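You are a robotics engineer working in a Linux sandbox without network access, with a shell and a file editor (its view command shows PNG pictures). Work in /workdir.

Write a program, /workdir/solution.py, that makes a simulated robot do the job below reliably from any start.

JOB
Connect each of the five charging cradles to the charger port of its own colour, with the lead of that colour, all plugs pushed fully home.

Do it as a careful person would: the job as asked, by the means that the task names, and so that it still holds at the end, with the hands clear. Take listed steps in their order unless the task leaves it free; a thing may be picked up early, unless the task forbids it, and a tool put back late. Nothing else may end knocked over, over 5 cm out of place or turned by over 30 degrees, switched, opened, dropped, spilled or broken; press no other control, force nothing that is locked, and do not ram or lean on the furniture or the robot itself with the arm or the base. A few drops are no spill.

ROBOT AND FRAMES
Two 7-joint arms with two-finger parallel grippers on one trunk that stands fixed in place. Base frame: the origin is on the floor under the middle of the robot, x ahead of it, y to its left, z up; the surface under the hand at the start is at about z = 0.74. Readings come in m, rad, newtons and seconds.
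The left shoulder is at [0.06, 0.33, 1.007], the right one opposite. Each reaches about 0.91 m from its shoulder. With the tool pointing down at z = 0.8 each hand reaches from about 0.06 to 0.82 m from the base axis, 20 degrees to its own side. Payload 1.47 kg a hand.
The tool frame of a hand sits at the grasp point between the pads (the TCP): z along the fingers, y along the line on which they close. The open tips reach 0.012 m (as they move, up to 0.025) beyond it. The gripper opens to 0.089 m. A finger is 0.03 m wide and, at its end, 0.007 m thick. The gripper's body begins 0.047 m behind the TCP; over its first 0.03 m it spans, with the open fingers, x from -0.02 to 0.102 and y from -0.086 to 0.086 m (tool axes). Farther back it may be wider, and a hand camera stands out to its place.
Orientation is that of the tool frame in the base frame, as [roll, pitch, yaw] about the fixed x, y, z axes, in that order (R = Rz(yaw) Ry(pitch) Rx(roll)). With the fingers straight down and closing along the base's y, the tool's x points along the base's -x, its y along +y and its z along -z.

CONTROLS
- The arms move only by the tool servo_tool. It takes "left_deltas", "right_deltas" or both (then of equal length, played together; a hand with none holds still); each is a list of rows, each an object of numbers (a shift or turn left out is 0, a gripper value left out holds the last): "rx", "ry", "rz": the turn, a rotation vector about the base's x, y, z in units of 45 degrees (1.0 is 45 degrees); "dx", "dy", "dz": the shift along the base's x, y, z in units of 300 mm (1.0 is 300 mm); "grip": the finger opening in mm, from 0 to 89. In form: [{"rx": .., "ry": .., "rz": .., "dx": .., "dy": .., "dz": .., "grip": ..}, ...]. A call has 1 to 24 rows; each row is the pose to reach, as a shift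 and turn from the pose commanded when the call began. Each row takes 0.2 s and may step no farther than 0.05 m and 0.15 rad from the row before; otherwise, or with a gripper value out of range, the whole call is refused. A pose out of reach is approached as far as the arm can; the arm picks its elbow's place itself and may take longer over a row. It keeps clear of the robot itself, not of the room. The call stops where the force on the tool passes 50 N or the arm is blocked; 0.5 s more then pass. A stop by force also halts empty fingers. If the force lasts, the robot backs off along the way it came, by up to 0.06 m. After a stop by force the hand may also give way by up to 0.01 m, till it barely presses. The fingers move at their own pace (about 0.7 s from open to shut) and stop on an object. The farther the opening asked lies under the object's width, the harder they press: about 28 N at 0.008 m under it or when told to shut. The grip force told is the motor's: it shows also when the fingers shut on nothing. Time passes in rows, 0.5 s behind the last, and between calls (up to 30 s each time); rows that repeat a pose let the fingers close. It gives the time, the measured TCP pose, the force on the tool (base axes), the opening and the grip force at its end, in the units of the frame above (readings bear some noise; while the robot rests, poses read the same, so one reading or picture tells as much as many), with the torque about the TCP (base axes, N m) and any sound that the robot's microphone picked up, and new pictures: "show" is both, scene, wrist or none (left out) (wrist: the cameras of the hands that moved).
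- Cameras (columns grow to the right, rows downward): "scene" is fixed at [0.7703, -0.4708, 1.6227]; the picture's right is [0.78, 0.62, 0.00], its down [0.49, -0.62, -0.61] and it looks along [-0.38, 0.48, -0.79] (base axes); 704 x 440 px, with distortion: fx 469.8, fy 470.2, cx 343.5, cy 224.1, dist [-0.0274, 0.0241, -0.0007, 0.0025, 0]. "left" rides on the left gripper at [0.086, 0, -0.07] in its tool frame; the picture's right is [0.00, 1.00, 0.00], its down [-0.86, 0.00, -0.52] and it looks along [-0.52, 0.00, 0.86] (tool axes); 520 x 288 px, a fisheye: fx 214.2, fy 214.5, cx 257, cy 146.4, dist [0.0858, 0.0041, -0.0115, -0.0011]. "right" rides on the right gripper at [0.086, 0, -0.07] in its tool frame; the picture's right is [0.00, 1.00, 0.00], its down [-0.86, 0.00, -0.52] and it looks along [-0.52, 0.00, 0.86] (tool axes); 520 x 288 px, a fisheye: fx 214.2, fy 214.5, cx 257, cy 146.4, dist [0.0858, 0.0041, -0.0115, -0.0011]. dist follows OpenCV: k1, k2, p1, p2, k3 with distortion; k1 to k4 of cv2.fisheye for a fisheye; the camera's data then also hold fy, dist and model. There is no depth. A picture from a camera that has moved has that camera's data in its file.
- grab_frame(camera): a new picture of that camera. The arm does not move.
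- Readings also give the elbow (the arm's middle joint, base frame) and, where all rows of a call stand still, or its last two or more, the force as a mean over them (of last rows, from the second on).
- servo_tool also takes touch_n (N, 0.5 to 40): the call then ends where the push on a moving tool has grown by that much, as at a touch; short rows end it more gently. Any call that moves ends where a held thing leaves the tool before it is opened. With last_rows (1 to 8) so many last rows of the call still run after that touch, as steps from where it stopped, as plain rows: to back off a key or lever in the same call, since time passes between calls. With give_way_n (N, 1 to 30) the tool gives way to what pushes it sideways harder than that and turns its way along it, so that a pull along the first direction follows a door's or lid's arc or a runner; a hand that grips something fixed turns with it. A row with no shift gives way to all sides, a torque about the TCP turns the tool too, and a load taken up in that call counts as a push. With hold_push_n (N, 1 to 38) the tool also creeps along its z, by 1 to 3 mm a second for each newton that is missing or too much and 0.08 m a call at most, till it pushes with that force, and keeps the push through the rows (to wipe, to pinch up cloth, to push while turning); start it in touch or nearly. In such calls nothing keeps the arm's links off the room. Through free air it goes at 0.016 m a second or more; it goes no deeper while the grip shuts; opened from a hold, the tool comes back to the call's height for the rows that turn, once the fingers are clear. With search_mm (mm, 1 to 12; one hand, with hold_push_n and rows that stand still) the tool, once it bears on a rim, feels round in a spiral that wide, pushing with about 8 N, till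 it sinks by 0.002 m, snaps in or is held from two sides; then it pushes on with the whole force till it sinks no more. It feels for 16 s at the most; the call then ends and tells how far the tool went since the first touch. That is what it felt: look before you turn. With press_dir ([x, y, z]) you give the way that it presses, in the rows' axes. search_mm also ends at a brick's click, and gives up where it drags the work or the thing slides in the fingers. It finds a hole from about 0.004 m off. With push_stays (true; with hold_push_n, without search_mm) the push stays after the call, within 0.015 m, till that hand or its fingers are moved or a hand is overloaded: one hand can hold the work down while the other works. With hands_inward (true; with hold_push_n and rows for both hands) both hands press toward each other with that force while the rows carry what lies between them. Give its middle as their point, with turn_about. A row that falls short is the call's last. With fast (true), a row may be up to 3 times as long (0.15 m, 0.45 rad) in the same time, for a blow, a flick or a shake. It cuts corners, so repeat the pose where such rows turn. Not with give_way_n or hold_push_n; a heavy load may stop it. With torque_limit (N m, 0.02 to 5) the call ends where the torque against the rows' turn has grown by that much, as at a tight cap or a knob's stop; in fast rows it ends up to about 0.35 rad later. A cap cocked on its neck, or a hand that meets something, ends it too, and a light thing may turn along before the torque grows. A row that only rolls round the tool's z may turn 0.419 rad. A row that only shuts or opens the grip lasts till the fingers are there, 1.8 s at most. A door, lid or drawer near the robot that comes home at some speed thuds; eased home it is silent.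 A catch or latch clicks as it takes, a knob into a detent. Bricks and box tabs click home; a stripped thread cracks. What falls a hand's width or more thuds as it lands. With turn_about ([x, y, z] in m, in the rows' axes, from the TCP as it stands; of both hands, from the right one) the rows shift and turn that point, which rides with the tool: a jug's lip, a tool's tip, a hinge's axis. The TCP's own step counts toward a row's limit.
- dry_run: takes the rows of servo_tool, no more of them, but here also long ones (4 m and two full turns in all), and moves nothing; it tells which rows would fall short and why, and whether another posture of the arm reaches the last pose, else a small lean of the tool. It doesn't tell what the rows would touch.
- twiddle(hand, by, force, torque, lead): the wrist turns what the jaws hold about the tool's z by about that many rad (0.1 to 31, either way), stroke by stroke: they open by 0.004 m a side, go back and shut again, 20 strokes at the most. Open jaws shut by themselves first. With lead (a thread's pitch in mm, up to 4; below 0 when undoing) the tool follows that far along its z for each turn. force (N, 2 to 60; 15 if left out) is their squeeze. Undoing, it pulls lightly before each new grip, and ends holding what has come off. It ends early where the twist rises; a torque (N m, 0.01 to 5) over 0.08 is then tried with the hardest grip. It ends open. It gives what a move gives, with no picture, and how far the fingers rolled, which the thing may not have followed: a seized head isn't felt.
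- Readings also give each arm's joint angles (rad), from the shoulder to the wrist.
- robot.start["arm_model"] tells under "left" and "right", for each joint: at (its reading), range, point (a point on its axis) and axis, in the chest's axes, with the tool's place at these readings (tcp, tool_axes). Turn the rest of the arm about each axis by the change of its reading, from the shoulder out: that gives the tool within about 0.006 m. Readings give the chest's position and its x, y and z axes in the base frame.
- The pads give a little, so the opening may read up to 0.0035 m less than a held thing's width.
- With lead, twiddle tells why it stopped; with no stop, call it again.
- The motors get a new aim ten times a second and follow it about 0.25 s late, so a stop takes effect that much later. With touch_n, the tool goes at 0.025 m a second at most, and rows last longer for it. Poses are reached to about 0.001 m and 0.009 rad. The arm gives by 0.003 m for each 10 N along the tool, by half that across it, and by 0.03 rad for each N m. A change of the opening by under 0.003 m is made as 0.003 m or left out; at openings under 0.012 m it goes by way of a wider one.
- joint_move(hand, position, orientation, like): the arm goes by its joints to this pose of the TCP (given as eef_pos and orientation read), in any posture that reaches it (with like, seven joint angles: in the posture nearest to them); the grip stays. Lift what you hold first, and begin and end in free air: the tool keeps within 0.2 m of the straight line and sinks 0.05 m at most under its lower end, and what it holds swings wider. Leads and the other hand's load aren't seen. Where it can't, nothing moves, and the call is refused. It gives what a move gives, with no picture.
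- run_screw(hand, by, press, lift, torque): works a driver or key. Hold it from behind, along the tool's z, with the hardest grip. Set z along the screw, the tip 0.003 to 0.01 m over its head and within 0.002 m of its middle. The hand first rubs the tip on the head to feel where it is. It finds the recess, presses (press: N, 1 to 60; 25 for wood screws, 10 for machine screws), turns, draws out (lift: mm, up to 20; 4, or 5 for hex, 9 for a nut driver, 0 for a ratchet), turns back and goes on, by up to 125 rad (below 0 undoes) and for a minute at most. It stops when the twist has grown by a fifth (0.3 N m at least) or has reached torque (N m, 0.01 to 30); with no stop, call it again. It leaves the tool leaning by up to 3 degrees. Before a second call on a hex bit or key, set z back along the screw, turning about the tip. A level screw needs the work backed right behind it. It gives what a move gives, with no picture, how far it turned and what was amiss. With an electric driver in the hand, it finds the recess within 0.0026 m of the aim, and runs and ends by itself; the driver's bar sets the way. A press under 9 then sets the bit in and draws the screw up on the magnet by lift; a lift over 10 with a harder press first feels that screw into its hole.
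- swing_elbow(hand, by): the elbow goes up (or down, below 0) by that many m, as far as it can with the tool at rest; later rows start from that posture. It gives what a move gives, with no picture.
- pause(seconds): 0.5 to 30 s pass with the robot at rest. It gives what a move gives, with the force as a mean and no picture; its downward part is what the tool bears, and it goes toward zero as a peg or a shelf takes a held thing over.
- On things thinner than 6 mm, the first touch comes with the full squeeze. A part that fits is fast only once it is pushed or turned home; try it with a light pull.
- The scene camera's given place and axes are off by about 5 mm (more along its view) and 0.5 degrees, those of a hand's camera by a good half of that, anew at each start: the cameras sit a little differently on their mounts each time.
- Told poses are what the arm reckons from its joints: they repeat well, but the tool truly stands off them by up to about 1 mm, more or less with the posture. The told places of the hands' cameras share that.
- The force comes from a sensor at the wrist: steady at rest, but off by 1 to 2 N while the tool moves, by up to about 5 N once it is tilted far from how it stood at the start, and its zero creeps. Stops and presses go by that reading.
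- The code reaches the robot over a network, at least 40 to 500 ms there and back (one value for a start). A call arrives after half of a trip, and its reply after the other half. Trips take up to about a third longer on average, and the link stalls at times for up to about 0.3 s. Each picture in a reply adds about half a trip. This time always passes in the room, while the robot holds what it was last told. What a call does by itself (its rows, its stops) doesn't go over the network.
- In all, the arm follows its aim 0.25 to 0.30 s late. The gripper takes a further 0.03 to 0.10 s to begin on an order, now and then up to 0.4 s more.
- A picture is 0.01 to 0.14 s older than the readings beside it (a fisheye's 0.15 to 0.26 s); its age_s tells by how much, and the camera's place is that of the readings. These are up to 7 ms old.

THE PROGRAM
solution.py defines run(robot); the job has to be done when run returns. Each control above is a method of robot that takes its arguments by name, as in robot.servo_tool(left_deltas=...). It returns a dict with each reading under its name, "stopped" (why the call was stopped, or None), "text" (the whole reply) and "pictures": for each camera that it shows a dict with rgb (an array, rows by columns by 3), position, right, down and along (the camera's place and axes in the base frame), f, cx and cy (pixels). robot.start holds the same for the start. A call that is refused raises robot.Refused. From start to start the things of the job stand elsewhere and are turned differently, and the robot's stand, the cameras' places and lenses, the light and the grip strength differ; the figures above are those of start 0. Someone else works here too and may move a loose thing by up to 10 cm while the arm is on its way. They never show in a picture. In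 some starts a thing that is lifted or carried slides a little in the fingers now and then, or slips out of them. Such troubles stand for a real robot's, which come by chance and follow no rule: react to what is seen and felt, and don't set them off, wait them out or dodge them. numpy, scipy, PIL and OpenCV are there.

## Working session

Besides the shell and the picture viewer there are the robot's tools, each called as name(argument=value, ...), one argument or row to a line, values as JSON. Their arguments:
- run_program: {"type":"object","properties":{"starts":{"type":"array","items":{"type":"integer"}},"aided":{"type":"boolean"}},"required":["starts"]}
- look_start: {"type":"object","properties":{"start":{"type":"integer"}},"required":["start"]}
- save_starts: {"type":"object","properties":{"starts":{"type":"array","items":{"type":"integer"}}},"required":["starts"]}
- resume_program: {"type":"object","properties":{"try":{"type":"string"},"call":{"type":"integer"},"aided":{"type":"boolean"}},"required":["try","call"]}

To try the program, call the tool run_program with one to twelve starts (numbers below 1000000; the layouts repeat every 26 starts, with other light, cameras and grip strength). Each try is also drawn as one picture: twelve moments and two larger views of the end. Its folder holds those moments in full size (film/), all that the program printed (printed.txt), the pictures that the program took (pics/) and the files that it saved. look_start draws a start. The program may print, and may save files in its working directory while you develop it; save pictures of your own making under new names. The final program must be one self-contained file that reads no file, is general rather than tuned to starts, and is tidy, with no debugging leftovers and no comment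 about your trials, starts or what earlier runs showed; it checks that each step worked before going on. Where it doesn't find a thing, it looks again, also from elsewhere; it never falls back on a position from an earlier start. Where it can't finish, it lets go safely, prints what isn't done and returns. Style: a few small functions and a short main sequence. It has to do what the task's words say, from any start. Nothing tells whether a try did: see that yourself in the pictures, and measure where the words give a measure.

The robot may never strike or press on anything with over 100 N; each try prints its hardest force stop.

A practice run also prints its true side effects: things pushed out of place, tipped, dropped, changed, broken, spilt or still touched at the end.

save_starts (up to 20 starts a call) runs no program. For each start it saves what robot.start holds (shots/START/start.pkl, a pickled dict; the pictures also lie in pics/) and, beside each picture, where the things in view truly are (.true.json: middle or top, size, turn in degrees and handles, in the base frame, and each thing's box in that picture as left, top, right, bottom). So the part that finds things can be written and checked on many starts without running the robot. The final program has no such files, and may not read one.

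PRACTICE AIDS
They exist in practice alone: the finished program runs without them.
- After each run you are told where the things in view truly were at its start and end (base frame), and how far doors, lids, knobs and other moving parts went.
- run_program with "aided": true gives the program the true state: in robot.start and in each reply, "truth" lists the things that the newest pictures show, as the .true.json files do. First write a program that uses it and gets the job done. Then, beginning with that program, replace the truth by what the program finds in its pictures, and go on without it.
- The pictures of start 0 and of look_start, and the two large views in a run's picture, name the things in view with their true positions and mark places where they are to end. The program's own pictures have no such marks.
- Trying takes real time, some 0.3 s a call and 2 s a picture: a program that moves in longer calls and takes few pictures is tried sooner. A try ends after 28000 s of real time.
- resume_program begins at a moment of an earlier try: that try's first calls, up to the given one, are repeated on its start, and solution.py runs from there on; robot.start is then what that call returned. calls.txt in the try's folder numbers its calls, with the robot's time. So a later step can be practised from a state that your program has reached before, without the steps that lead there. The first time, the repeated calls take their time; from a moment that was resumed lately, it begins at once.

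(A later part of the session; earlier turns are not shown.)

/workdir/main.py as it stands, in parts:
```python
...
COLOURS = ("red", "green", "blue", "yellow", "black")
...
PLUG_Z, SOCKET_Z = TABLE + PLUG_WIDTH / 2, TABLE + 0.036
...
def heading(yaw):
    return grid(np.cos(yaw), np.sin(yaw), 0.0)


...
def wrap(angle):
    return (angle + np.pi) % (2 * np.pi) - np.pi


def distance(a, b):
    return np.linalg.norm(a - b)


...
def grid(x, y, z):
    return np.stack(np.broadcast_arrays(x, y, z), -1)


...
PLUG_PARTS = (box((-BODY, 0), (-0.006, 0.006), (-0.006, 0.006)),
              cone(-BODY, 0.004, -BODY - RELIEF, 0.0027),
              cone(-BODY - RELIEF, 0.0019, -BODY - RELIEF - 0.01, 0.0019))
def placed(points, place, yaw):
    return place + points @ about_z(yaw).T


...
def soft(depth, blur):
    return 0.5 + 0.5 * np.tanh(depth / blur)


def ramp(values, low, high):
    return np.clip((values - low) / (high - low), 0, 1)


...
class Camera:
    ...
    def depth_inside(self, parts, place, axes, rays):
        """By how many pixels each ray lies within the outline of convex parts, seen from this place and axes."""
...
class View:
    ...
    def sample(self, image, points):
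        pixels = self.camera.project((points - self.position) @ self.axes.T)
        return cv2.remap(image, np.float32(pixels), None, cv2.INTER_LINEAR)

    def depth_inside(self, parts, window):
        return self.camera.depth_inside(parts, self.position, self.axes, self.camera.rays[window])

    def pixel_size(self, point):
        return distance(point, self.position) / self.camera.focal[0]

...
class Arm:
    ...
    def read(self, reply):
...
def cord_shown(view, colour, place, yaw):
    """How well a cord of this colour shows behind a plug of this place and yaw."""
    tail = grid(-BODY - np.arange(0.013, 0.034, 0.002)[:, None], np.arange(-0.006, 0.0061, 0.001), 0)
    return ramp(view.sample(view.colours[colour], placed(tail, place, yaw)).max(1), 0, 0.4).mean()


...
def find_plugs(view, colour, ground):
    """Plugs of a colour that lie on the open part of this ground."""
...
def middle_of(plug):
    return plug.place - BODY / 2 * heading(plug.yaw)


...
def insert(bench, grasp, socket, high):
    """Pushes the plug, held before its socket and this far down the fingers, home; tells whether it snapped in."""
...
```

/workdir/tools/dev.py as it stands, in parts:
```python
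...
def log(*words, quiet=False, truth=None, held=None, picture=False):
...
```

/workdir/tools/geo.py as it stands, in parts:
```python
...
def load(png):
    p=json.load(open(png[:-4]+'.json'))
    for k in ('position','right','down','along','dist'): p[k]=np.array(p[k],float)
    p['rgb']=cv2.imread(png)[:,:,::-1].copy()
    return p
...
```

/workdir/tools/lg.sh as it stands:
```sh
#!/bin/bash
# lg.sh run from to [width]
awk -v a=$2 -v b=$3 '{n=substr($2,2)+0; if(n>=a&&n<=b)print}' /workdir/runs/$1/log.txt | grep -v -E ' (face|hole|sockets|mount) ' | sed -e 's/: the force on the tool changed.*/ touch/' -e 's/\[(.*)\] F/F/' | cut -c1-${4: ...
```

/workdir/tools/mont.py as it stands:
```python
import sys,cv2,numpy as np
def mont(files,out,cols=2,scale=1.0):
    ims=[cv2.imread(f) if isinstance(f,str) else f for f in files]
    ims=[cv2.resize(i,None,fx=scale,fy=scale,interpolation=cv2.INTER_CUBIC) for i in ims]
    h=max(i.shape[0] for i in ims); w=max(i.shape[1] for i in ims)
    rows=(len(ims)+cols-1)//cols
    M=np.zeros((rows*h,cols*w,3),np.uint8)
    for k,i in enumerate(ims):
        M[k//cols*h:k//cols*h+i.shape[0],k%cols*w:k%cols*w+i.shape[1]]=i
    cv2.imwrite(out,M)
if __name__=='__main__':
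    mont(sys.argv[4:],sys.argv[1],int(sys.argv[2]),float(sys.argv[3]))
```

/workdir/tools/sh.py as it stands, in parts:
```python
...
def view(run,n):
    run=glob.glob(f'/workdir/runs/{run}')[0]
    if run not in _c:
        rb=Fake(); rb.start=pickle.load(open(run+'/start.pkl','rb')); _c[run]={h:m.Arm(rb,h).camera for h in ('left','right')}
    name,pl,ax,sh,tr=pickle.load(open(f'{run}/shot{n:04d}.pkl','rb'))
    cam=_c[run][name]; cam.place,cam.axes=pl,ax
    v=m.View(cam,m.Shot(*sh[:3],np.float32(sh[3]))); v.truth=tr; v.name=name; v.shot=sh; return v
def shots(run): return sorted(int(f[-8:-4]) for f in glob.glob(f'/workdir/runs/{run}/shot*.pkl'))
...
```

View /workdir/v/a.png

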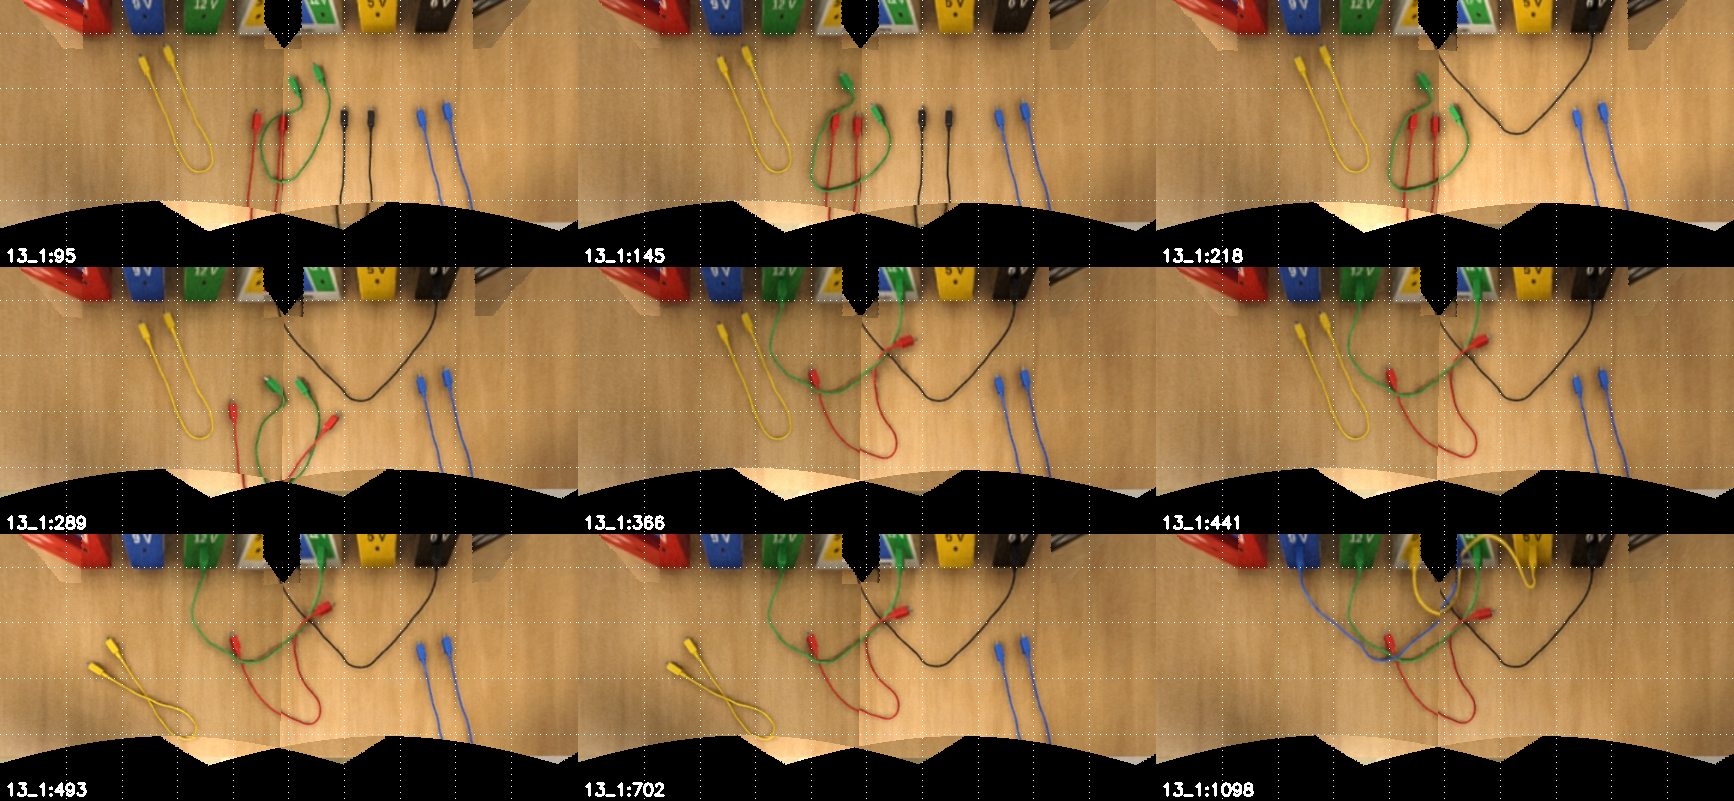

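```bash
cd /workdir; tools/lg.sh 013_start1 215 290 230 | grep -v -E 'plugs|joints'; echo; tools/lg.sh 013_start1 366 440 230 | grep -v -E 'plugs|joints'; tools/lg.sh 013_start1 493 570 230 | grep -v -E 'plugs|joints'
```

```text
 316.4 #218 effort {'red': 7.2, 'green': 6.0, 'blue': 14.4, 'yellow': 12.3}
 316.4 #218 MOVE red X (0.4608 0.0189 -1d q0.91) [0.449 0.019 0.746] False green
 324.4 #222 inspect left ['(0.4665 0.0582 -4d q0.91)', '(0.4611 0.0185 1d q0.94)'] | TRUE (0.4670 0.0581 0.746 -4d t90) (0.4620 0.0192 0.746 1d t90)
 324.4 #222 crossed 0 0 0
 334.7 #229 pick 0 left tilt 0.0 yaw 1.0 flip False off [ 0.1  0.4 -0.8] w 0.0121 F [ 0.1 -0.8  0.3] | INHAND [ 0.8 -0.6  0.8] dyaw 0 tilt 90 [0.462  0.0182 0.746 ]
 334.7 #229 spot (array([ 0.39978637, -0.08306647,  0.746     ]), -0.4358771656889241)
 345.2 #233 carry True [ 0.3823 -0.0748  0.8438] w 0.0121 F [ 0.1 -0.8 -0.1] | INHAND [ 0.4 -0.1  0.5] dyaw -0 tilt 90 [ 0.4008 -0.0835  0.821 ]
 349.2 #234 lay [ 0.3818 -0.0752  0.7699] w 0.0121 F [ 0.1 -0.7  0.3]
 363.6 #243 effort {'red': 12.2, 'green': 5.0, 'blue': 14.4, 'yellow': 11.3}
 363.6 #243 MOVE red X (0.4658 0.0578 -6d q0.92) [0.454 0.059 0.746] False green
 369.9 #247 inspect left ['(0.4662 0.0580 -5d q0.93)'] | TRUE (0.4670 0.0581 0.746 -4d t90) (0.4014 -0.0843 0.747 -29d t87)
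 369.9 #247 crossed 0 0 0
 380.1 #254   STOP stopped in row 5 (left hand) touch
 381.0 #256 pick 0 left tilt 0.0 yaw -5.0 flip False off [0.6 0.3 6.4] w 0.0209 F [ 0.  -0.8  0.3] | INHAND [ 0.  -0.1 -6.3] dyaw 1 tilt 90 [0.467  0.0581 0.746 ]
 394.7 #265 effort {'red': 13.2, 'green': 5.0, 'blue': 14.4, 'yellow': 11.3}
 394.7 #265 MOVE red X (0.4661 0.0574 -7d q0.91) [0.454 0.059 0.746] False green
 400.5 #269 inspect left ['(0.4663 0.0575 -5d q0.92)'] | TRUE (0.4670 0.0581 0.746 -4d t90) (0.4014 -0.0843 0.747 -29d t87)
 400.5 #269 crossed 0 0 1
 410.0 #276 pick 0 left tilt 0.0 yaw -5.0 flip False off [-0.1  0.4  0. ] w 0.0121 F [ 0.  -0.7  0.3] | INHAND [0.7 0.  0. ] dyaw 0 tilt 90 [0.467  0.0579 0.746 ]
 410.0 #276 spot (array([0.42480085, 0.10360279, 0.746     ]), 0.13396607945131345)
 417.1 #279 carry True [0.4044 0.1009 0.8443] w 0.0121 F [ 0.  -0.7  0.2] | INHAND [ 0.9  0.1 -0.1] dyaw 0 tilt 90 [0.4249 0.1038 0.821 ]
 421.1 #280 lay [0.405  0.1006 0.7695] w 0.0121 F [ 0.  -0.7  0.3]
 434.1 #289 effort {'red': 13.2, 'green': 4.0, 'blue': 14.4, 'yellow': 11.3}
 434.1 #289 MOVE green cradle (0.4706 0.0386 41d q0.85) [ 0.397 -0.032  0.776] True None

 553.5 #366 effort {'red': 13.2, 'blue': 13.4, 'yellow': 11.3}
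 553.5 #366 MOVE red X (0.5433 -0.0813 -69d q0.88) [ 0.539 -0.07   0.746] False yellow
 560.7 #370 inspect right ['(0.5421 -0.0825 -74d q0.89)'] | TRUE (0.4863 0.1012 0.746 19d t90) (0.5409 -0.0820 0.750 -58d t69)
 560.7 #370 crossed 0 0 0
 571.5 #375   STOP stopped in row 5 (right hand) touch
 572.4 #377 pick 0 right tilt 0.0 yaw -63.0 flip False off [-0.8 -0.5  8.6] w 0.0196 F [ 0.7 -0.2  1.4] | INHAND [28.4 -1.8 -4. ] dyaw 9 tilt 85 [ 0.5466 -0.0815  0.747 ]
 572.4 #378 pull 0 [ 0.5263 -0.0376  0.7743] w 0.0196 F [ 0.7 -0.2  1.4] | INHAND [28.4 -1.8 -4. ] dyaw 9 tilt 85 [ 0.5466 -0.0815  0.747 ]
 586.0 #386 unwind right [-0.583, -0.391, 0.89, 2.271, 0.333, 1.143, -3.014] [-1.478, 0.607, 2.138, 2.14, -0.517, 1.379, -2.285]
 589.2 #389 effort {'red': 13.7, 'blue': 13.4, 'yellow': 11.3}
 589.2 #389 MOVE red X (0.5468 -0.0799 -62d q0.88) [ 0.541 -0.069  0.746] False yellow
 594.8 #393 inspect right ['(0.5452 -0.0806 -65d q0.93)'] | TRUE (0.4873 0.1012 0.746 19d t90) (0.5435 -0.0806 0.749 -55d t75)
 594.8 #393 crossed 0 1 0
 607.7 #401   STOP stopped in row 5 (right hand) touch
 608.6 #403 pick 0 right tilt 0.0 yaw -54.0 flip False off [-0.4 -0.4  5. ] w 0.02 F [1.4 0.1 1.2] | INHAND [37.5 -7.4  0.5] dyaw -1 tilt 81 [ 0.5455 -0.0806  0.748 ]
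 608.6 #404 pull 0 [ 0.5177 -0.0299  0.7707] w 0.02 F [1.4 0.1 1.2] | INHAND [37.5 -7.4  0.5] dyaw -1 tilt 81 [ 0.5455 -0.0806  0.748 ]
 622.6 #412 unwind right [-0.595, -0.394, 0.901, 2.267, 0.34, 1.147, -3.018] [-1.473, 0.602, 2.129, 2.131, -0.508, 1.381, -2.29]
 625.8 #415 effort {'red': 14.2, 'blue': 13.4, 'yellow': 11.3}
 625.8 #415 MOVE red X (0.5477 -0.0798 -58d q0.87) [ 0.541 -0.07   0.746] False yellow
 631.4 #419 inspect right ['(0.5466 -0.0808 -60d q0.93)'] | TRUE (0.4873 0.1012 0.746 19d t90) (0.5450 -0.0812 0.749 -52d t78)
 631.4 #419 crossed 0 2 0
 641.9 #425   STOP stopped in row 4 (right hand) touch
 644.2 #428 pick 0 right tilt 0.0 yaw -43.0 flip False off [0.5 0.7 4. ] w 0.0043 F [ 0.7 -0.1  0.5] | INHAND [ 48.  -16.5   1.7] dyaw -17 tilt 80 [ 0.5445 -0.0803  0.748 ]
 646.1 #429   STOP stopped in row 1 (right hand): the held thing left the tool; the commanded pose is now the measured one
 646.1 #430 pull 0 [ 0.4968 -0.0177  0.7705] w 0.0049 F [ 3.2 -1.3  1.1] | INHAND [49.5 -4.4  2. ] dyaw -4 tilt 77 [ 0.5449 -0.0685  0.749 ]
 659.4 #438 unwind right [-0.606, -0.398, 0.911, 2.264, 0.34, 1.152, -3.018] [-1.468, 0.604, 2.129, 2.133, -0.513, 1.382, -2.286]
 757.0 #493 effort {'red': 6.7, 'blue': 11.4, 'yellow': 11.4}
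 757.0 #493 MOVE red port (0.5458 -0.0736 -58d q0.87) [ 0.417 -0.064  0.776] True None
 762.5 #497 inspect right ['(0.5440 -0.0749 -63d q0.94)'] | TRUE (0.4872 0.1014 0.746 20d t90) (0.5426 -0.0755 0.749 -54d t78)
 762.5 #497 crossed 0 3 0
 773.0 #502   STOP stopped in row 5 (right hand) touch
 775.0 #505 pick 0 right tilt 0.0 yaw -63.0 flip False off [ 0.5 -0.   3.9] w 0.0072 F [ 1.  -0.1  0.2] | INHAND [23.6  3.5  1.7] dyaw 7 tilt 84 [ 0.5483 -0.0748  0.748 ]
 776.7 #506   STOP stopped in row 1 (right hand) touch
 776.7 #507 pull 0 [ 0.5226 -0.033   0.7706] w 0.0072 F [ 2.9 -0.8  0.8] | INHAND [22.9  3.3  1.8] dyaw 7 tilt 84 [ 0.5453 -0.0698  0.749 ]
 790.8 #515 unwind right [-0.602, -0.4, 0.909, 2.269, 0.337, 1.147, -3.012] [-1.478, 0.595, 2.138, 2.138, -0.511, 1.379, -2.286]
 794.0 #518 effort {'red': 7.2, 'blue': 11.4, 'yellow': 11.4}
 794.0 #518 MOVE red port (0.5467 -0.0741 -60d q0.87) [ 0.417 -0.064  0.776] True None
 799.5 #522 inspect right ['(0.5447 -0.0745 -63d q0.91)'] | TRUE (0.4882 0.1024 0.746 20d t90) (0.5439 -0.0750 0.748 -58d t82)
 799.5 #522 crossed 0 4 0
 812.5 #530   STOP stopped in row 4 (right hand) touch
 813.4 #532 pick 0 right tilt 0.0 yaw -59.0 flip False off [1.  0.2 4. ] w 0.02 F [ 1.4 -0.7  1.5] | INHAND [37.6 -5.3  0.6] dyaw 1 tilt 83 [ 0.5439 -0.075   0.747 ]
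 813.4 #533 pull 0 [ 0.5185 -0.0231  0.7697] w 0.02 F [ 1.4 -0.7  1.5] | INHAND [37.6 -5.3  0.6] dyaw 1 tilt 83 [ 0.5439 -0.075   0.747 ]
 827.0 #541 unwind right [-0.597, -0.394, 0.901, 2.265, 0.344, 1.152, -3.023] [-1.475, 0.606, 2.131, 2.136, -0.506, 1.377, -2.29]
 830.3 #544 effort {'red': 7.7, 'blue': 11.4, 'yellow': 11.4}
 830.3 #544 MOVE red port (0.5473 -0.0742 -57d q0.86) [ 0.417 -0.064  0.776] True None
 836.0 #548 inspect right ['(0.5460 -0.0748 -59d q0.92)'] | TRUE (0.4882 0.1024 0.746 20d t90) (0.5446 -0.0755 0.748 -54d t82)
 836.0 #548 crossed 0 5 0
 847.4 #556 pick 0 right tilt 0.0 yaw -43.0 flip False off [0.2 0.4 0.1] w 0.004 F [ 0.3 -0.3  0.2] | INHAND [ 48.6 -15.9   5.5] dyaw -17 tilt 81 [ 0.5445 -0.0743  0.748 ]
 849.1 #557   STOP stopped in row 1 (right hand) touch
 849.1 #558 pull 0 [ 0.4994 -0.0115  0.7666] w 0.004 F [ 2.1 -1.1  1.1] | INHAND [49.9 -7.3  4.8] dyaw -7 tilt 80 [ 0.5452 -0.0651  0.748 ]
 862.6 #566 unwind right [-0.604, -0.398, 0.911, 2.264, 0.34, 1.154, -3.018] [-1.478, 0.602, 2.138, 2.138, -0.511, 1.377, -2.283]
 866.1 #569 effort {'red': 8.2, 'blue': 11.4, 'yellow': 11.4}
 866.1 #569 MOVE red port (0.5438 -0.0725 -62d q0.87) [ 0.417 -0.064  0.776] True None
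```

```bash
cd /workdir; python tools/top.py 3 13_2:78,165,255,294,564 13_4:100,160,330,409,485,628,876
```

```text
(no output)
```

View /workdir/v/a.png

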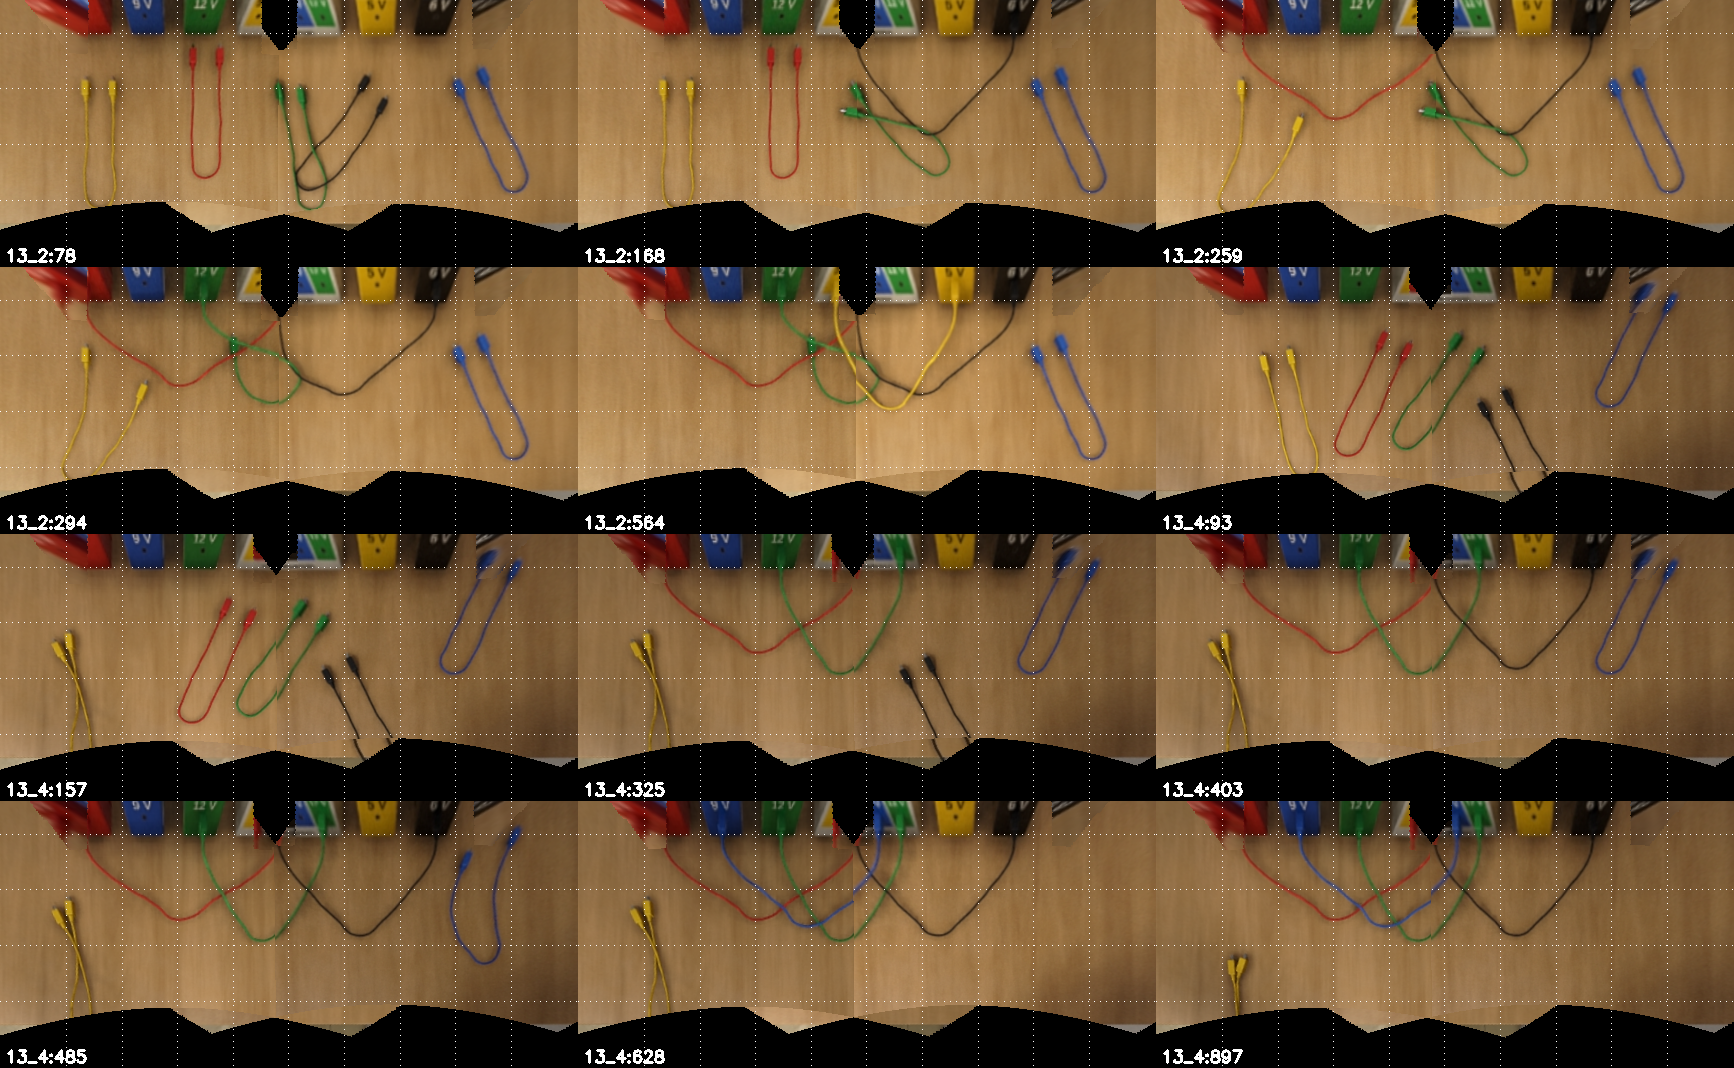

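```bash
cd /workdir; tools/lg.sh 013_start2 294 335 200 | grep -v -E 'plugs|joints|effort'; tools/lg.sh 013_start4 628 720 200 | grep -v -E 'plugs|joints|effort'; ls runs/013_start2 | grep shot | sed -n 34,48p | tr '\n' ' '; cat tools/sh2.py tools/sh.py
```

```text
 503.2 #294 MOVE green port (0.6263 0.1400 -131d q0.67) [ 0.515 -0.022  0.776] True None
 510.6 #298 inspect left ['(0.6425 0.1542 11d q0.62)'] | TRUE (0.6439 0.1518 0.746 8d t90) (0.7130 0.2098 0.776 -1d t90)
 516.0 #302 inspect left ['(0.6269 0.1373 -124d q0.64)'] | TRUE (0.6439 0.1518 0.746 8d t90) (0.7130 0.2098 0.776 -1d t90)
 522.1 #306 inspect left ['(0.6426 0.1557 12d q0.59)'] | TRUE (0.6439 0.1518 0.746 8d t90) (0.7130 0.2098 0.776 -1d t90)
 533.0 #313 MOVE green port (0.6259 0.1398 -131d q0.67) [ 0.515 -0.022  0.776] True None
 540.1 #317 inspect left ['(0.6426 0.1544 11d q0.63)'] | TRUE (0.6439 0.1518 0.746 8d t90) (0.7130 0.2098 0.776 -1d t90)
 545.6 #321 inspect left ['(0.6269 0.1372 -124d q0.65)'] | TRUE (0.6439 0.1518 0.746 8d t90) (0.7130 0.2098 0.776 -1d t90)
 552.1 #325 inspect left ['(0.6426 0.1554 13d q0.61)'] | TRUE (0.6439 0.1518 0.746 8d t90) (0.7130 0.2098 0.776 -1d t90)
 563.6 #332 MOVE green port (0.6258 0.1393 -132d q0.66) [ 0.515 -0.022  0.776] True None
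 914.7 #628 MOVE yellow cradle (0.4892 0.3464 11d q0.71) [ 0.396 -0.018  0.776] False None
 918.8 #631 inspect left ['(0.4891 0.3440 7d q0.89)', '(0.4730 0.3677 28d q0.88)'] | TRUE (0.4502 0.3640 0.746 171d t90) (0.4775 0.3290 0.746 -92d t90)
 918.8 #631 crossed 0 0 2
 926.8 #636   STOP stopped in row 2 (left hand) touch
 927.6 #638 pick 0 left tilt 0.0 yaw 7.0 flip False off [-0.  -0.1 12.3] w 0.0195 F [-1.  -0.2 -0.8] | INHAND [  8.2 -13.3  -8.7] dyaw -101 tilt 90 [0.4771 0.329  0.746 ]
 927.6 #639 pull 0 [0.4474 0.3387 0.778 ] w 0.0195 F [-1.  -0.2 -0.8] | INHAND [  8.2 -13.3  -8.7] dyaw -101 tilt 90 [0.4771 0.329  0.746 ]
 938.6 #648 MOVE yellow cradle (0.4895 0.3473 12d q0.63) [ 0.396 -0.018  0.776] False None
 942.8 #651 inspect left ['(0.4895 0.3438 7d q0.90)', '(0.4731 0.3677 28d q0.87)'] | TRUE (0.4501 0.3638 0.746 172d t90) (0.4771 0.3290 0.746 -94d t90)
 942.8 #651 crossed 0 1 2
 952.1 #656   STOP stopped in row 4 (left hand) touch
 952.9 #658 pick 0 left tilt 0.0 yaw 7.0 flip False off [-0.1 -0.4  8.8] w 0.0208 F [-0.8 -0.1 -0.5] | INHAND [-12.6 -12.9  -8.8] dyaw -95 tilt 90 [0.4785 0.329  0.746 ]
 964.2 #667 MOVE yellow cradle (0.4884 0.3474 13d q0.64) [ 0.396 -0.018  0.776] False None
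 967.7 #670 inspect left ['(0.4893 0.3437 7d q0.90)', '(0.4734 0.3673 28d q0.90)'] | TRUE (0.4541 0.3705 0.746 133d t90) (0.4785 0.3290 0.746 -88d t90)
 967.7 #670 crossed 0 1 3
 976.0 #675   STOP stopped in row 4 (left hand) touch
 976.8 #677 pick 0 left tilt 0.0 yaw 11.0 flip False off [0.4 0.6 6.2] w 0.0195 F [-0.7 -0.5 -0.6] | INHAND [20.4  1.1 -1.6] dyaw -84 tilt 95 [0.4718 0.3446 0.747 ]
 976.8 #678 pull 0 [0.4324 0.3357 0.7719] w 0.0195 F [-0.7 -0.5 -0.6] | INHAND [20.4  1.1 -1.6] dyaw -84 tilt 95 [0.4718 0.3446 0.747 ]
 995.9 #693 MOVE yellow cradle (0.4901 0.3434 7d q0.89) [ 0.396 -0.018  0.776] False None
 999.0 #696 inspect left ['(0.4892 0.3439 7d q0.90)', '(0.4788 0.3624 18d q0.89)'] | TRUE (0.4552 0.3603 0.746 170d t90) (0.4715 0.3307 0.746 -120d t90)
 999.0 #696 crossed 0 2 3
1006.9 #701   STOP stopped in row 3 (left hand) touch
1007.7 #703 pick 0 left tilt 0.0 yaw 7.0 flip False off [0.2 0.3 8.9] w 0.0183 F [-0.8 -0.2 -0.3] | INHAND [-19.5 -11.2  -8.9] dyaw -127 tilt 90 [0.4715 0.3307 0.746 ]
1026.3 #718 MOVE yellow cradle (0.4889 0.3437 7d q0.90) [ 0.396 -0.018  0.776] False None
shot0263.pkl shot0291.pkl shot0294.pkl shot0298.pkl shot0302.pkl shot0306.pkl shot0310.pkl shot0313.pkl shot0317.pkl shot0321.pkl shot0325.pkl shot0329.pkl shot0332.pkl shot0336.pkl shot0340.pkl import sys; sys.path.insert(0,'/workdir/tools')
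from sh import *
# sh2.py cols run:n ...   (run like 12_9)
o=[]
for a in sys.argv[2:]:
    r,n=a.split(':'); k,s=r.split('_'); run='%03d_start%s'%(int(k),s); S=shots(run)
    for q in n.split(','):
        k=min(S,key=lambda s:abs(s-int(q.rstrip('m')))); v=view(run,k); o.append(rgb(v,f'{r}:{k}'))
        if q.endswith('m'): o.append(maps(v))
mont(o,'/workdir/v/a.png',int(sys.argv[1]),{'1':2.5,'2':1.5,'3':1.15,'4':0.9}[sys.argv[1]])
import sys,pickle,glob; sys.path.insert(0,'/workdir'); sys.path.insert(0,'/workdir/tools')
import main as m, numpy as np, cv2
from mont import mont
m.log=lambda *a,**k:None
np.set_printoptions(suppress=True,linewidth=200,legacy='1.25')
class Fake: pass
_c={}
def view(run,n):
    run=glob.glob(f'/workdir/runs/{run}')[0]
    if run not in _c:
        rb=Fake(); rb.start=pickle.load(open(run+'/start.pkl','rb')); _c[run]={h:m.Arm(rb,h).camera for h in ('left','right')}
    name,pl,ax,sh,tr=pickle.load(open(f'{run}/shot{n:04d}.pkl','rb'))
    cam=_c[run][name]; cam.place,cam.axes=pl,ax
    v=m.View(cam,m.Shot(*sh[:3],np.float32(sh[3]))); v.truth=tr; v.name=name; v.shot=sh; return v
def shots(run): return sorted(int(f[-8:-4]) for f in glob.glob(f'/workdir/runs/{run}/shot*.pkl'))
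def rgb(v,n=''):
    i=v.rgb[:,:,::-1].astype(np.uint8).copy(); cv2.putText(i,f'{n} {v.name[0]}',(5,280),0,0.6,(255,255,255),2); return i
def maps(v): return np.clip(np.stack([v.colours[c] for c in m.COLOURS],-1)@np.array([[0,0,255],[0,255,0],[255,60,0],[0,255,255],[255,255,255.]]),0,255).astype(np.uint8)
if __name__=='__main__':
    run=sys.argv[1]; mode=sys.argv[2]; S=shots(run); o=[]
    for a in sys.argv[3:]:
        n=min(S,key=lambda s:abs(s-int(a))); v=view(run,n); o.append(rgb(v,n))
        if 'm' in mode: o.append(maps(v))
    mont(o,'/workdir/v/a.png',int(mode[0]),{'2':1.5,'3':1.15,'4':0.9}[mode[0]])
```

```bash
cd /workdir; python tools/sh2.py 3 13_2:298,302 13_4:631,670,696 13_1:497
```

```text
(no output)
```

View /workdir/v/a.png

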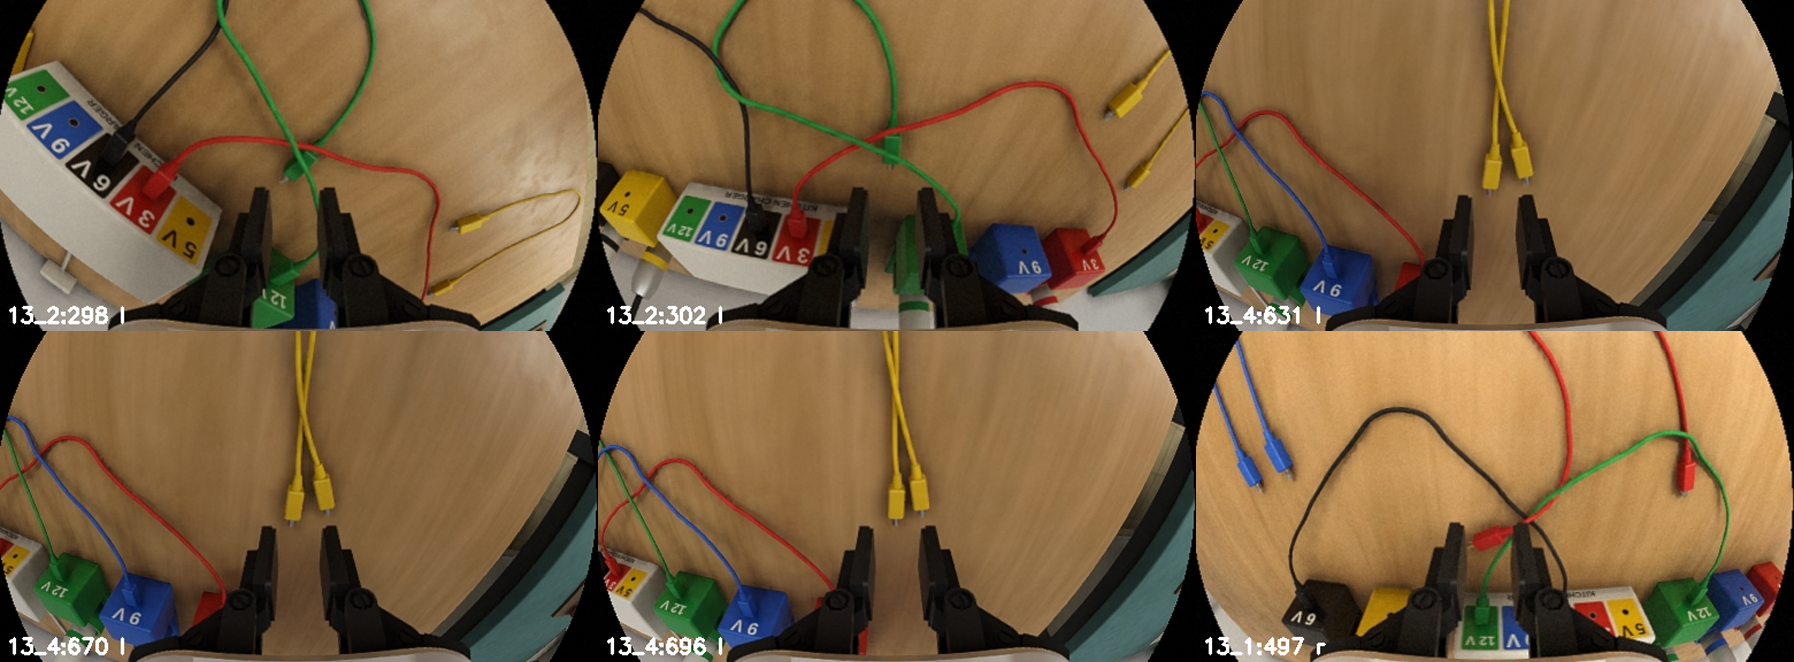

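```bash
cd /workdir; tools/lg.sh 013_start4 95 165 200 | grep -E 'yellow|spot|lay|MOVE'; echo; cat runs/013_start12/log.txt | head -5 | cut -c1-200; head -c 1500 runs/013_start12/calls.txt; python - <<'E'
import pickle
s=pickle.load(open('/workdir/runs/013_start12/start.pkl','rb'))
for k in s:
    if k.startswith(('left','right')): print(k,s[k])
E
cat tools/kin.py | head -60
```

```text
 122.9 #101 plugs yellow ['(0.5083 0.2759 13d q0.87)', '(0.5195 0.2296 13d q0.87)'] | TRUE (0.5096 0.2761 0.746 14d t90) (0.5216 0.2301 0.746 14d t90)
 122.9 #101 effort {'red': 5.1, 'green': 6.1, 'blue': 13.5, 'yellow': 14.3, 'black': 6.0}
 122.9 #101 MOVE yellow X (0.5195 0.2296 13d q0.87) [0.508 0.227 0.746] False red
 136.6 #111 spot (array([0.52984214, 0.33093835, 0.746     ]), 0.6165157413059859)
 148.6 #115 lay [0.5132 0.3196 0.7699] w 0.0121 F [-0.9 -0.2 -0.3]
 172.5 #130 plugs yellow ['(0.5292 0.3310 36d q0.86)', '(0.5220 0.2810 -13d q0.83)'] | TRUE (0.5247 0.2801 0.746 -13d t90) (0.5306 0.3315 0.747 35d t87)
 172.5 #130 effort {'red': 5.1, 'green': 6.1, 'blue': 13.5, 'yellow': 14.4, 'black': 12.4}
 172.5 #130 MOVE yellow X (0.5220 0.2810 -13d q0.83) [0.51  0.284 0.746] False red
 190.9 #144 spot (array([0.47795347, 0.34952968, 0.746     ]), 0.1278211952751438)
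 202.1 #148 lay [0.4586 0.347  0.781 ] w 0.0121 F [-0.4  0.5  0.3]
 225.9 #163 plugs yellow ['(0.4896 0.3437 7d q0.89)', '(0.4734 0.3675 28d q0.88)', '(0.3701 0.3236 -168d q0.62)'] | TRUE (0.4502 0.3643 0.746 170d t90) (0.4782 0.3290 0.746 -89d t90)
 225.9 #163 effort {'red': 4.1, 'green': 6.1, 'blue': 13.5, 'yellow': 14.4, 'black': 6.0}
 225.9 #163 MOVE red cradle (0.5501 0.0598 -26d q0.93) [0.396 0.026 0.776] True None

   4.3 #1 unwind left [1.07, -0.485, -0.4, 2.061, -0.183, 1.536, -2.426] [-1.646, 0.621, 2.475, 2.049, -0.368, 1.6, -2.225]
  19.9 #13 mount [ 4.4 -0.   3.1  0.  -0.  -0.3]
  19.9 #13 Traceback (most recent call last):
  File "solution.py", line 974, in run
    _run(spy)
1 4.3 s joint_move
2 6.3 s servo_tool
3 7.5 s pause
4 7.7 s grab_frame
5 9.4 s servo_tool
6 10.7 s pause
7 10.8 s grab_frame
8 13.2 s servo_tool
9 14.5 s pause
10 14.6 s grab_frame
11 18.6 s servo_tool
12 19.9 s pause
13 20.0 s grab_frame
left_eef_pos [0.3585, 0.156, 1.1052]
left_orientation [3.14, -0.002, 3.138]
left_force [0.0, 0.0, 0.0]
left_ft_torque [0.0, 0.0, 0.0]
left_width 0.0888
left_gripper_force 0.0
left_joint angles [1.07, -0.485, -0.4, 2.061, -0.183, 1.536, -2.426]
left_elbow [0.0329, 0.4222, 1.2889]
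right_eef_pos [0.4116, -0.2116, 1.0472]
right_orientation [3.142, 0.0, -3.141]
right_force [0.0, 0.0, 0.0]
right_ft_torque [0.0, 0.0, 0.0]
right_width 0.0888
right_gripper_force 0.0
right_joint angles [1.382, -0.597, -0.812, 2.155, -0.424, 1.436, -2.416]
right_elbow [0.0721, -0.4701, 1.2698]
import pickle,numpy as np,sys
sys.path.insert(0,'/workdir')
import main as m
from scipy.spatial.transform import Rotation as R
from scipy.optimize import least_squares
np.set_printoptions(suppress=True,precision=2,linewidth=200)
S=pickle.load(open('/workdir/runs/012_start0/start.pkl','rb'))
def fk(h,q):
    M=S['arm_model'][h]; p=np.array(M['tcp']); A=np.array(M['tool_axes']).T; e=np.array(M['point'][3])
    for i in range(6,-1,-1):
        r=R.from_rotvec(np.array(M['axis'][i])*(q[i]-M['at'][i])).as_matrix(); o=np.array(M['point'][i])
        p=o+r@(p-o); A=r@A
        if i<3: e=o+r@(e-o)
    return p+[0,0,1.007],A,e+[0,0,1.007]
def ik(h,p,yaw,tilt,q1,q0):
    def f(x):
        P,A,_=fk(h,[q1,*x]); return np.r_[P-p,0.3*R.from_matrix(A@m.tool_rotation(yaw,tilt).T).as_rotvec()]
    r=least_squares(f,q0); return np.r_[q1,r.x],r.cost
if __name__=='__main__':
  for p in ([.5,.25,1.02],[.45,.2,.97],[.55,.2,.97],[.6,0,.8],[.6,.45,.8]):
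    for q1 in (-0.3,-0.7,-1.1,-1.5):
        q,c=ik('left',np.array(p),0,0,q1,[.6,1,1.9,0,1.2,-2.5]); print(p,q,round(c,6),fk('left',q)[2])
```

```bash
cd /workdir; cp main.py tools/main_v2.py; cat > tools/fiteval.py <<'E'
import sys,time; sys.path.insert(0,'/workdir/tools')
from sh import *
from top import row
import re,os
# close-ups used by inspect: compare fits with truth
def cases(runs):
    for run in runs:
        S=shots(run)
        for l in open(f'/workdir/runs/{run}/log.txt'):
            w=l.split()
            if len(w)>3 and w[2]=='MOVE': col=w[3]
            if len(w)>3 and w[2]=='inspect':
                n=int(w[1][1:])
                if n in S: yield run,n,col
if __name__=='__main__':
    runs=[os.path.basename(p) for a in sys.argv[1:] for p in sorted(glob.glob(f'/workdir/runs/{a}*')) if 'sockets left' in open(p+'/log.txt').read()]
    E=[];t=time.time();seen=set()
    for run,n,col in cases(runs):
        v=view(run,n); tcp=v.shot[0]
        T=[t_ for t_ in v.truth or [] if t_['name'].startswith(col) and t_['name'].endswith('plug') and t_['centre'][2]<0.76]
        if not T: continue
        t_=min(T,key=lambda t_:np.linalg.norm(np.array(t_['centre'])[:2]-tcp[:2])); c=np.array(t_['centre'])
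        key=(run,col,tuple(c.round(2)),round(np.arctan2(*v.shot[1][:2,1]),1))
        if key in seen or np.linalg.norm(c[:2]-tcp[:2])>0.07: continue
        seen.add(key)
        xs=np.arange(-.04,.04,.001); G=m.grid(c[0]+xs[:,None],c[1]+xs,m.PLUG_Z)
        P=m.find_plugs(v,col,(G,np.ones(G.shape[:2],bool)))
        if not P: print(run,n,col,'NONE'); E.append(99); continue
        p=min(P,key=lambda p:m.distance(m.middle_of(p),c)); e=1000*np.linalg.norm((p.place-0.013*m.heading(p.yaw)-c)[:2]); dy=np.degrees(m.wrap(p.yaw-np.radians(t_['yaw']+90)))
        E.append(e)
        if e>2 or abs(dy)>6 or p.quality<0.7: print(run,n,col,'e %.1f dyaw %.0f (yaw %.0f) q %.2f z %.3f'%(e,dy,np.degrees(p.yaw),p.quality,c[2]))
    print(len(E),'median %.2f p90 %.2f'%(np.median(E),np.percentile(E,90)),'time',time.time()-t)
E
python tools/fiteval.py 013 012; python - <<'E'
import pickle,glob
for s in range(26):
    S=pickle.load(open(f'/workdir/shots/{s}/start.pkl','rb')); print(s,S['left_joint angles'][:2],S['right_joint angles'][:2],end=' | ')
E
```

```text
013_start1 370 red e 4.7 dyaw -16 (yaw -74) q 0.89 z 0.750
013_start1 393 red e 3.9 dyaw -10 (yaw -65) q 0.93 z 0.749
013_start1 497 red e 3.5 dyaw -9 (yaw -63) q 0.94 z 0.749
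013_start1 626 red e 2.3 dyaw -5 (yaw -62) q 0.93 z 0.748
013_start1 1038 yellow e 4.8 dyaw -0 (yaw -146) q 0.85 z 0.746
013_start1 1069 yellow e 1.3 dyaw -173 (yaw 37) q 0.88 z 0.746
013_start2 139 black e 2.4 dyaw 1 (yaw -39) q 0.89 z 0.746
013_start2 298 green e 2.2 dyaw 3 (yaw 11) q 0.62 z 0.746
013_start2 302 green e 3.7 dyaw -132 (yaw -124) q 0.64 z 0.746
013_start2 306 green e 3.1 dyaw 5 (yaw 13) q 0.59 z 0.746
013_start2 568 green e 2.1 dyaw 3 (yaw 11) q 0.61 z 0.746
013_start2 586 blue e 2.0 dyaw -0 (yaw 25) q 0.93 z 0.746
013_start2 614 blue e 2.2 dyaw 0 (yaw -26) q 0.91 z 0.746
013_start3 387 yellow e 2.5 dyaw 1 (yaw -25) q 0.85 z 0.746
013_start4 104 yellow e 2.2 dyaw 0 (yaw 14) q 0.90 z 0.746
013_start4 133 yellow e 2.1 dyaw 1 (yaw -12) q 0.87 z 0.746
013_start4 334 black e 2.1 dyaw 0 (yaw 27) q 0.79 z 0.746
013_start4 374 black e 4.7 dyaw -1 (yaw 61) q 0.71 z 0.746
013_start4 412 yellow e 1.5 dyaw 96 (yaw 7) q 0.92 z 0.746
013_start4 488 yellow e 1.6 dyaw 100 (yaw 7) q 0.91 z 0.746
013_start4 754 yellow e 1.5 dyaw 128 (yaw -0) q 0.82 z 0.746
013_start4 879 yellow e 0.6 dyaw 77 (yaw -15) q 0.72 z 0.746
013_start6 385 blue e 2.0 dyaw 1 (yaw -32) q 0.89 z 0.746
013_start6 439 black e 2.3 dyaw 1 (yaw -38) q 0.87 z 0.746
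013_start6 479 blue e 2.3 dyaw 1 (yaw -31) q 0.84 z 0.746
013_start6 526 blue e 2.1 dyaw 0 (yaw -28) q 0.92 z 0.746
013_start7 123 red e 2.5 dyaw 0 (yaw -36) q 0.91 z 0.746
013_start7 190 green e 2.0 dyaw 0 (yaw -47) q 0.92 z 0.746
013_start7 222 blue e 2.2 dyaw -1 (yaw -16) q 0.93 z 0.746
013_start7 285 black e 2.2 dyaw -0 (yaw -24) q 0.86 z 0.746
013_start7 458 yellow e 2.8 dyaw 0 (yaw 30) q 0.90 z 0.746
013_start7 493 yellow e 2.4 dyaw 0 (yaw -88) q 0.90 z 0.746
118 median 1.27 p90 2.33 time 123.67213439941406
0 [0.661, -0.29] [0.726, -0.133] | 1 [0.686, -0.257] [1.443, -0.489] | 2 [1.492, -0.569] [0.803, -0.145] | 3 [1.199, -0.497] [1.447, -0.389] | 4 [0.737, -0.232] [1.401, -0.539] | 5 [1.457, -0.824] [0.833, -0.297] | 6 [-1.52, -0.19] [0.766, -0.141] | 7 [0.658, -0.248] [1.321, -0.705] | 8 [1.072, -0.555] [1.496, -0.407] | 9 [1.112, -0.63] [0.761, -0.241] | 10 [0.677, -0.333] [1.504, -0.375] | 11 [0.475, -0.122] [1.271, -0.796] | 12 [1.07, -0.485] [1.382, -0.597] | 13 [1.197, -0.513] [0.84, -0.157] | 14 [1.452, -0.634] [0.826, -0.305] | 15 [0.67, -0.349] [1.433, -0.449] | 16 [0.696, -0.23] [-1.576, 0.705] | 17 [1.07, -0.443] [1.304, -0.75] | 18 [1.058, -0.361] [1.119, -0.518] | 19 [1.475, -0.618] [1.0, -0.182] | 20 [0.686, -0.267] [1.107, -0.595] | 21 [1.031, -0.627] [0.45, -0.056] | 22 [0.654, -0.351] [1.452, -0.356] | 23 [1.23, -0.424] [1.396, -0.588] | 24 [0.672, -0.323] [1.393, -0.564] | 25 [0.819, -0.241] [1.588, -0.757] | 
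```

```bash
cd /workdir; cat > /tmp/f.py <<'E'
import sys; sys.path.insert(0,'/workdir/tools')
from sh import *
from scipy.optimize import least_squares
from main import *
def fit(view, colour, middle, W, N):
    def pose(state):
        return middle + [state[0] / 1000, state[1] / 1000, 0] + 0.013 * heading(state[2] / 10), state[2] / 10
    def depth(state):
        return view.depth_inside([placed(part, *pose(state)) for part in PLUG_PARTS], window)
    def misfit(state, blur):
        r=(soft(depth(state), blur) - shown) * seen
        return np.maximum(r,W*r)
    window = view.window(middle, 0.04)
    shown = ramp(view.colours[colour][window], 0, 0.8)
    seen = 1 - np.max([view.colours[other][window] for other in COLOURS if other not in (colour, "black")], 0)
    starts = [np.array([0, 0, 10 * yaw]) for yaw in np.pi + np.arange(24) * np.pi / 12]
    costs = np.array([np.sum(misfit(state, 1.5) ** 2) for state in starts])
    dips = [i for i in np.argsort(costs) if costs[i] <= min(costs[i - 1], costs[(i + 1) % len(costs)])][:N]
    fits = [least_squares(misfit, starts[i], args=(1.0,), max_nfev=15, ftol=1e-4) for i in {*dips, dips[0] - 12}]
    pixel = view.pixel_size(middle)
    print(W,N,[(round(np.degrees(wrap(f.x[2]/10))),round(f.cost,1),round(4e-5 / pixel ** 2 * cord_shown(view, colour, *pose(f.x)),1),pose(f.x)[0][:2].round(4)) for f in fits])
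for n in (298,302,294,291):
    v=view('013_start2',n); c=np.array([0.631,0.150,PLUG_Z])
    xs=np.arange(-.02,.02,.001); G=m.grid(c[0]+xs[:,None],c[1]+xs,m.PLUG_Z)
    shown=v.sample(v.colours['green'],G); b=cv2.GaussianBlur(shown,(0,0),4.5); at=np.unravel_index(b.argmax(),b.shape); print(n,G[at])
    for W in (1,0.5): fit(v,'green',G[at],W,4)
E
python /tmp/f.py; python tools/sh2.py 2 13_2:302m
```

```text
298 [0.629 0.153 0.746]
1 4 [(-158, 255.6, 0.0, array([0.617 , 0.1461])), (-151, 257.8, 0.0, array([0.6177, 0.1449])), (-116, 242.0, 57.5, array([0.6213, 0.1396])), (11, 212.8, 57.5, array([0.6425, 0.1542])), (75, 250.2, 57.5, array([0.6314, 0.1629]))]
0.5 4 [(-157, 117.4, 0.0, array([0.6167, 0.1458])), (-132, 119.0, 0.0, array([0.6203, 0.1415])), (11, 102.7, 57.5, array([0.6426, 0.1545])), (44, 138.0, 0.0, array([0.6383, 0.1605])), (76, 126.7, 57.5, array([0.6307, 0.1633]))]
302 [0.638 0.151 0.746]
1 4 [(-174, 291.6, 0.0, array([0.6183, 0.1492])), (-124, 238.9, 57.3, array([0.6269, 0.1373])), (8, 209.2, 57.3, array([0.6432, 0.1525])), (80, 256.0, 57.3, array([0.6368, 0.1603])), (60, 343.7, 19.1, array([0.6431, 0.162 ]))]
0.5 4 [(-174, 104.2, 0.0, array([0.6191, 0.1492])), (-124, 94.4, 57.3, array([0.6268, 0.1373])), (8, 64.9, 57.3, array([0.6435, 0.1526])), (81, 120.3, 57.3, array([0.6363, 0.1595])), (58, 164.1, 3.0, array([0.6432, 0.1608]))]
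294 [0.634 0.154 0.746]
1 4 [(-133, 31.7, 0.0, array([0.623 , 0.1432])), (-102, 27.5, 9.1, array([0.6296, 0.1366])), (17, 34.3, 8.5, array([0.6432, 0.158 ])), (70, 24.8, 9.2, array([0.6357, 0.1607])), (70, 24.6, 9.2, array([0.6354, 0.1596]))]
0.5 4 [(-104, 18.0, 9.2, array([0.6293, 0.1381])), (-33, 25.4, 0.0, array([0.6418, 0.1446])), (68, 17.1, 9.2, array([0.6374, 0.1661])), (147, 30.7, 0.0, array([0.6228, 0.1602])), (69, 16.5, 9.2, array([0.636 , 0.1616]))]
291 [0.634 0.149 0.746]
1 4 [(78, 43.9, 13.5, array([0.6372, 0.1599])), (-131, 32.6, 13.6, array([0.6263, 0.1401])), (7, 35.9, 13.6, array([0.6452, 0.1513])), (43, 45.6, 0.0, array([0.6434, 0.1576]))]
0.5 4 [(-179, 21.7, 0.0, array([0.6211, 0.1494])), (-129, 14.4, 13.6, array([0.6271, 0.1391])), (7, 14.5, 13.6, array([0.6451, 0.1513])), (42, 22.0, 0.0, array([0.644, 0.157]))]
```

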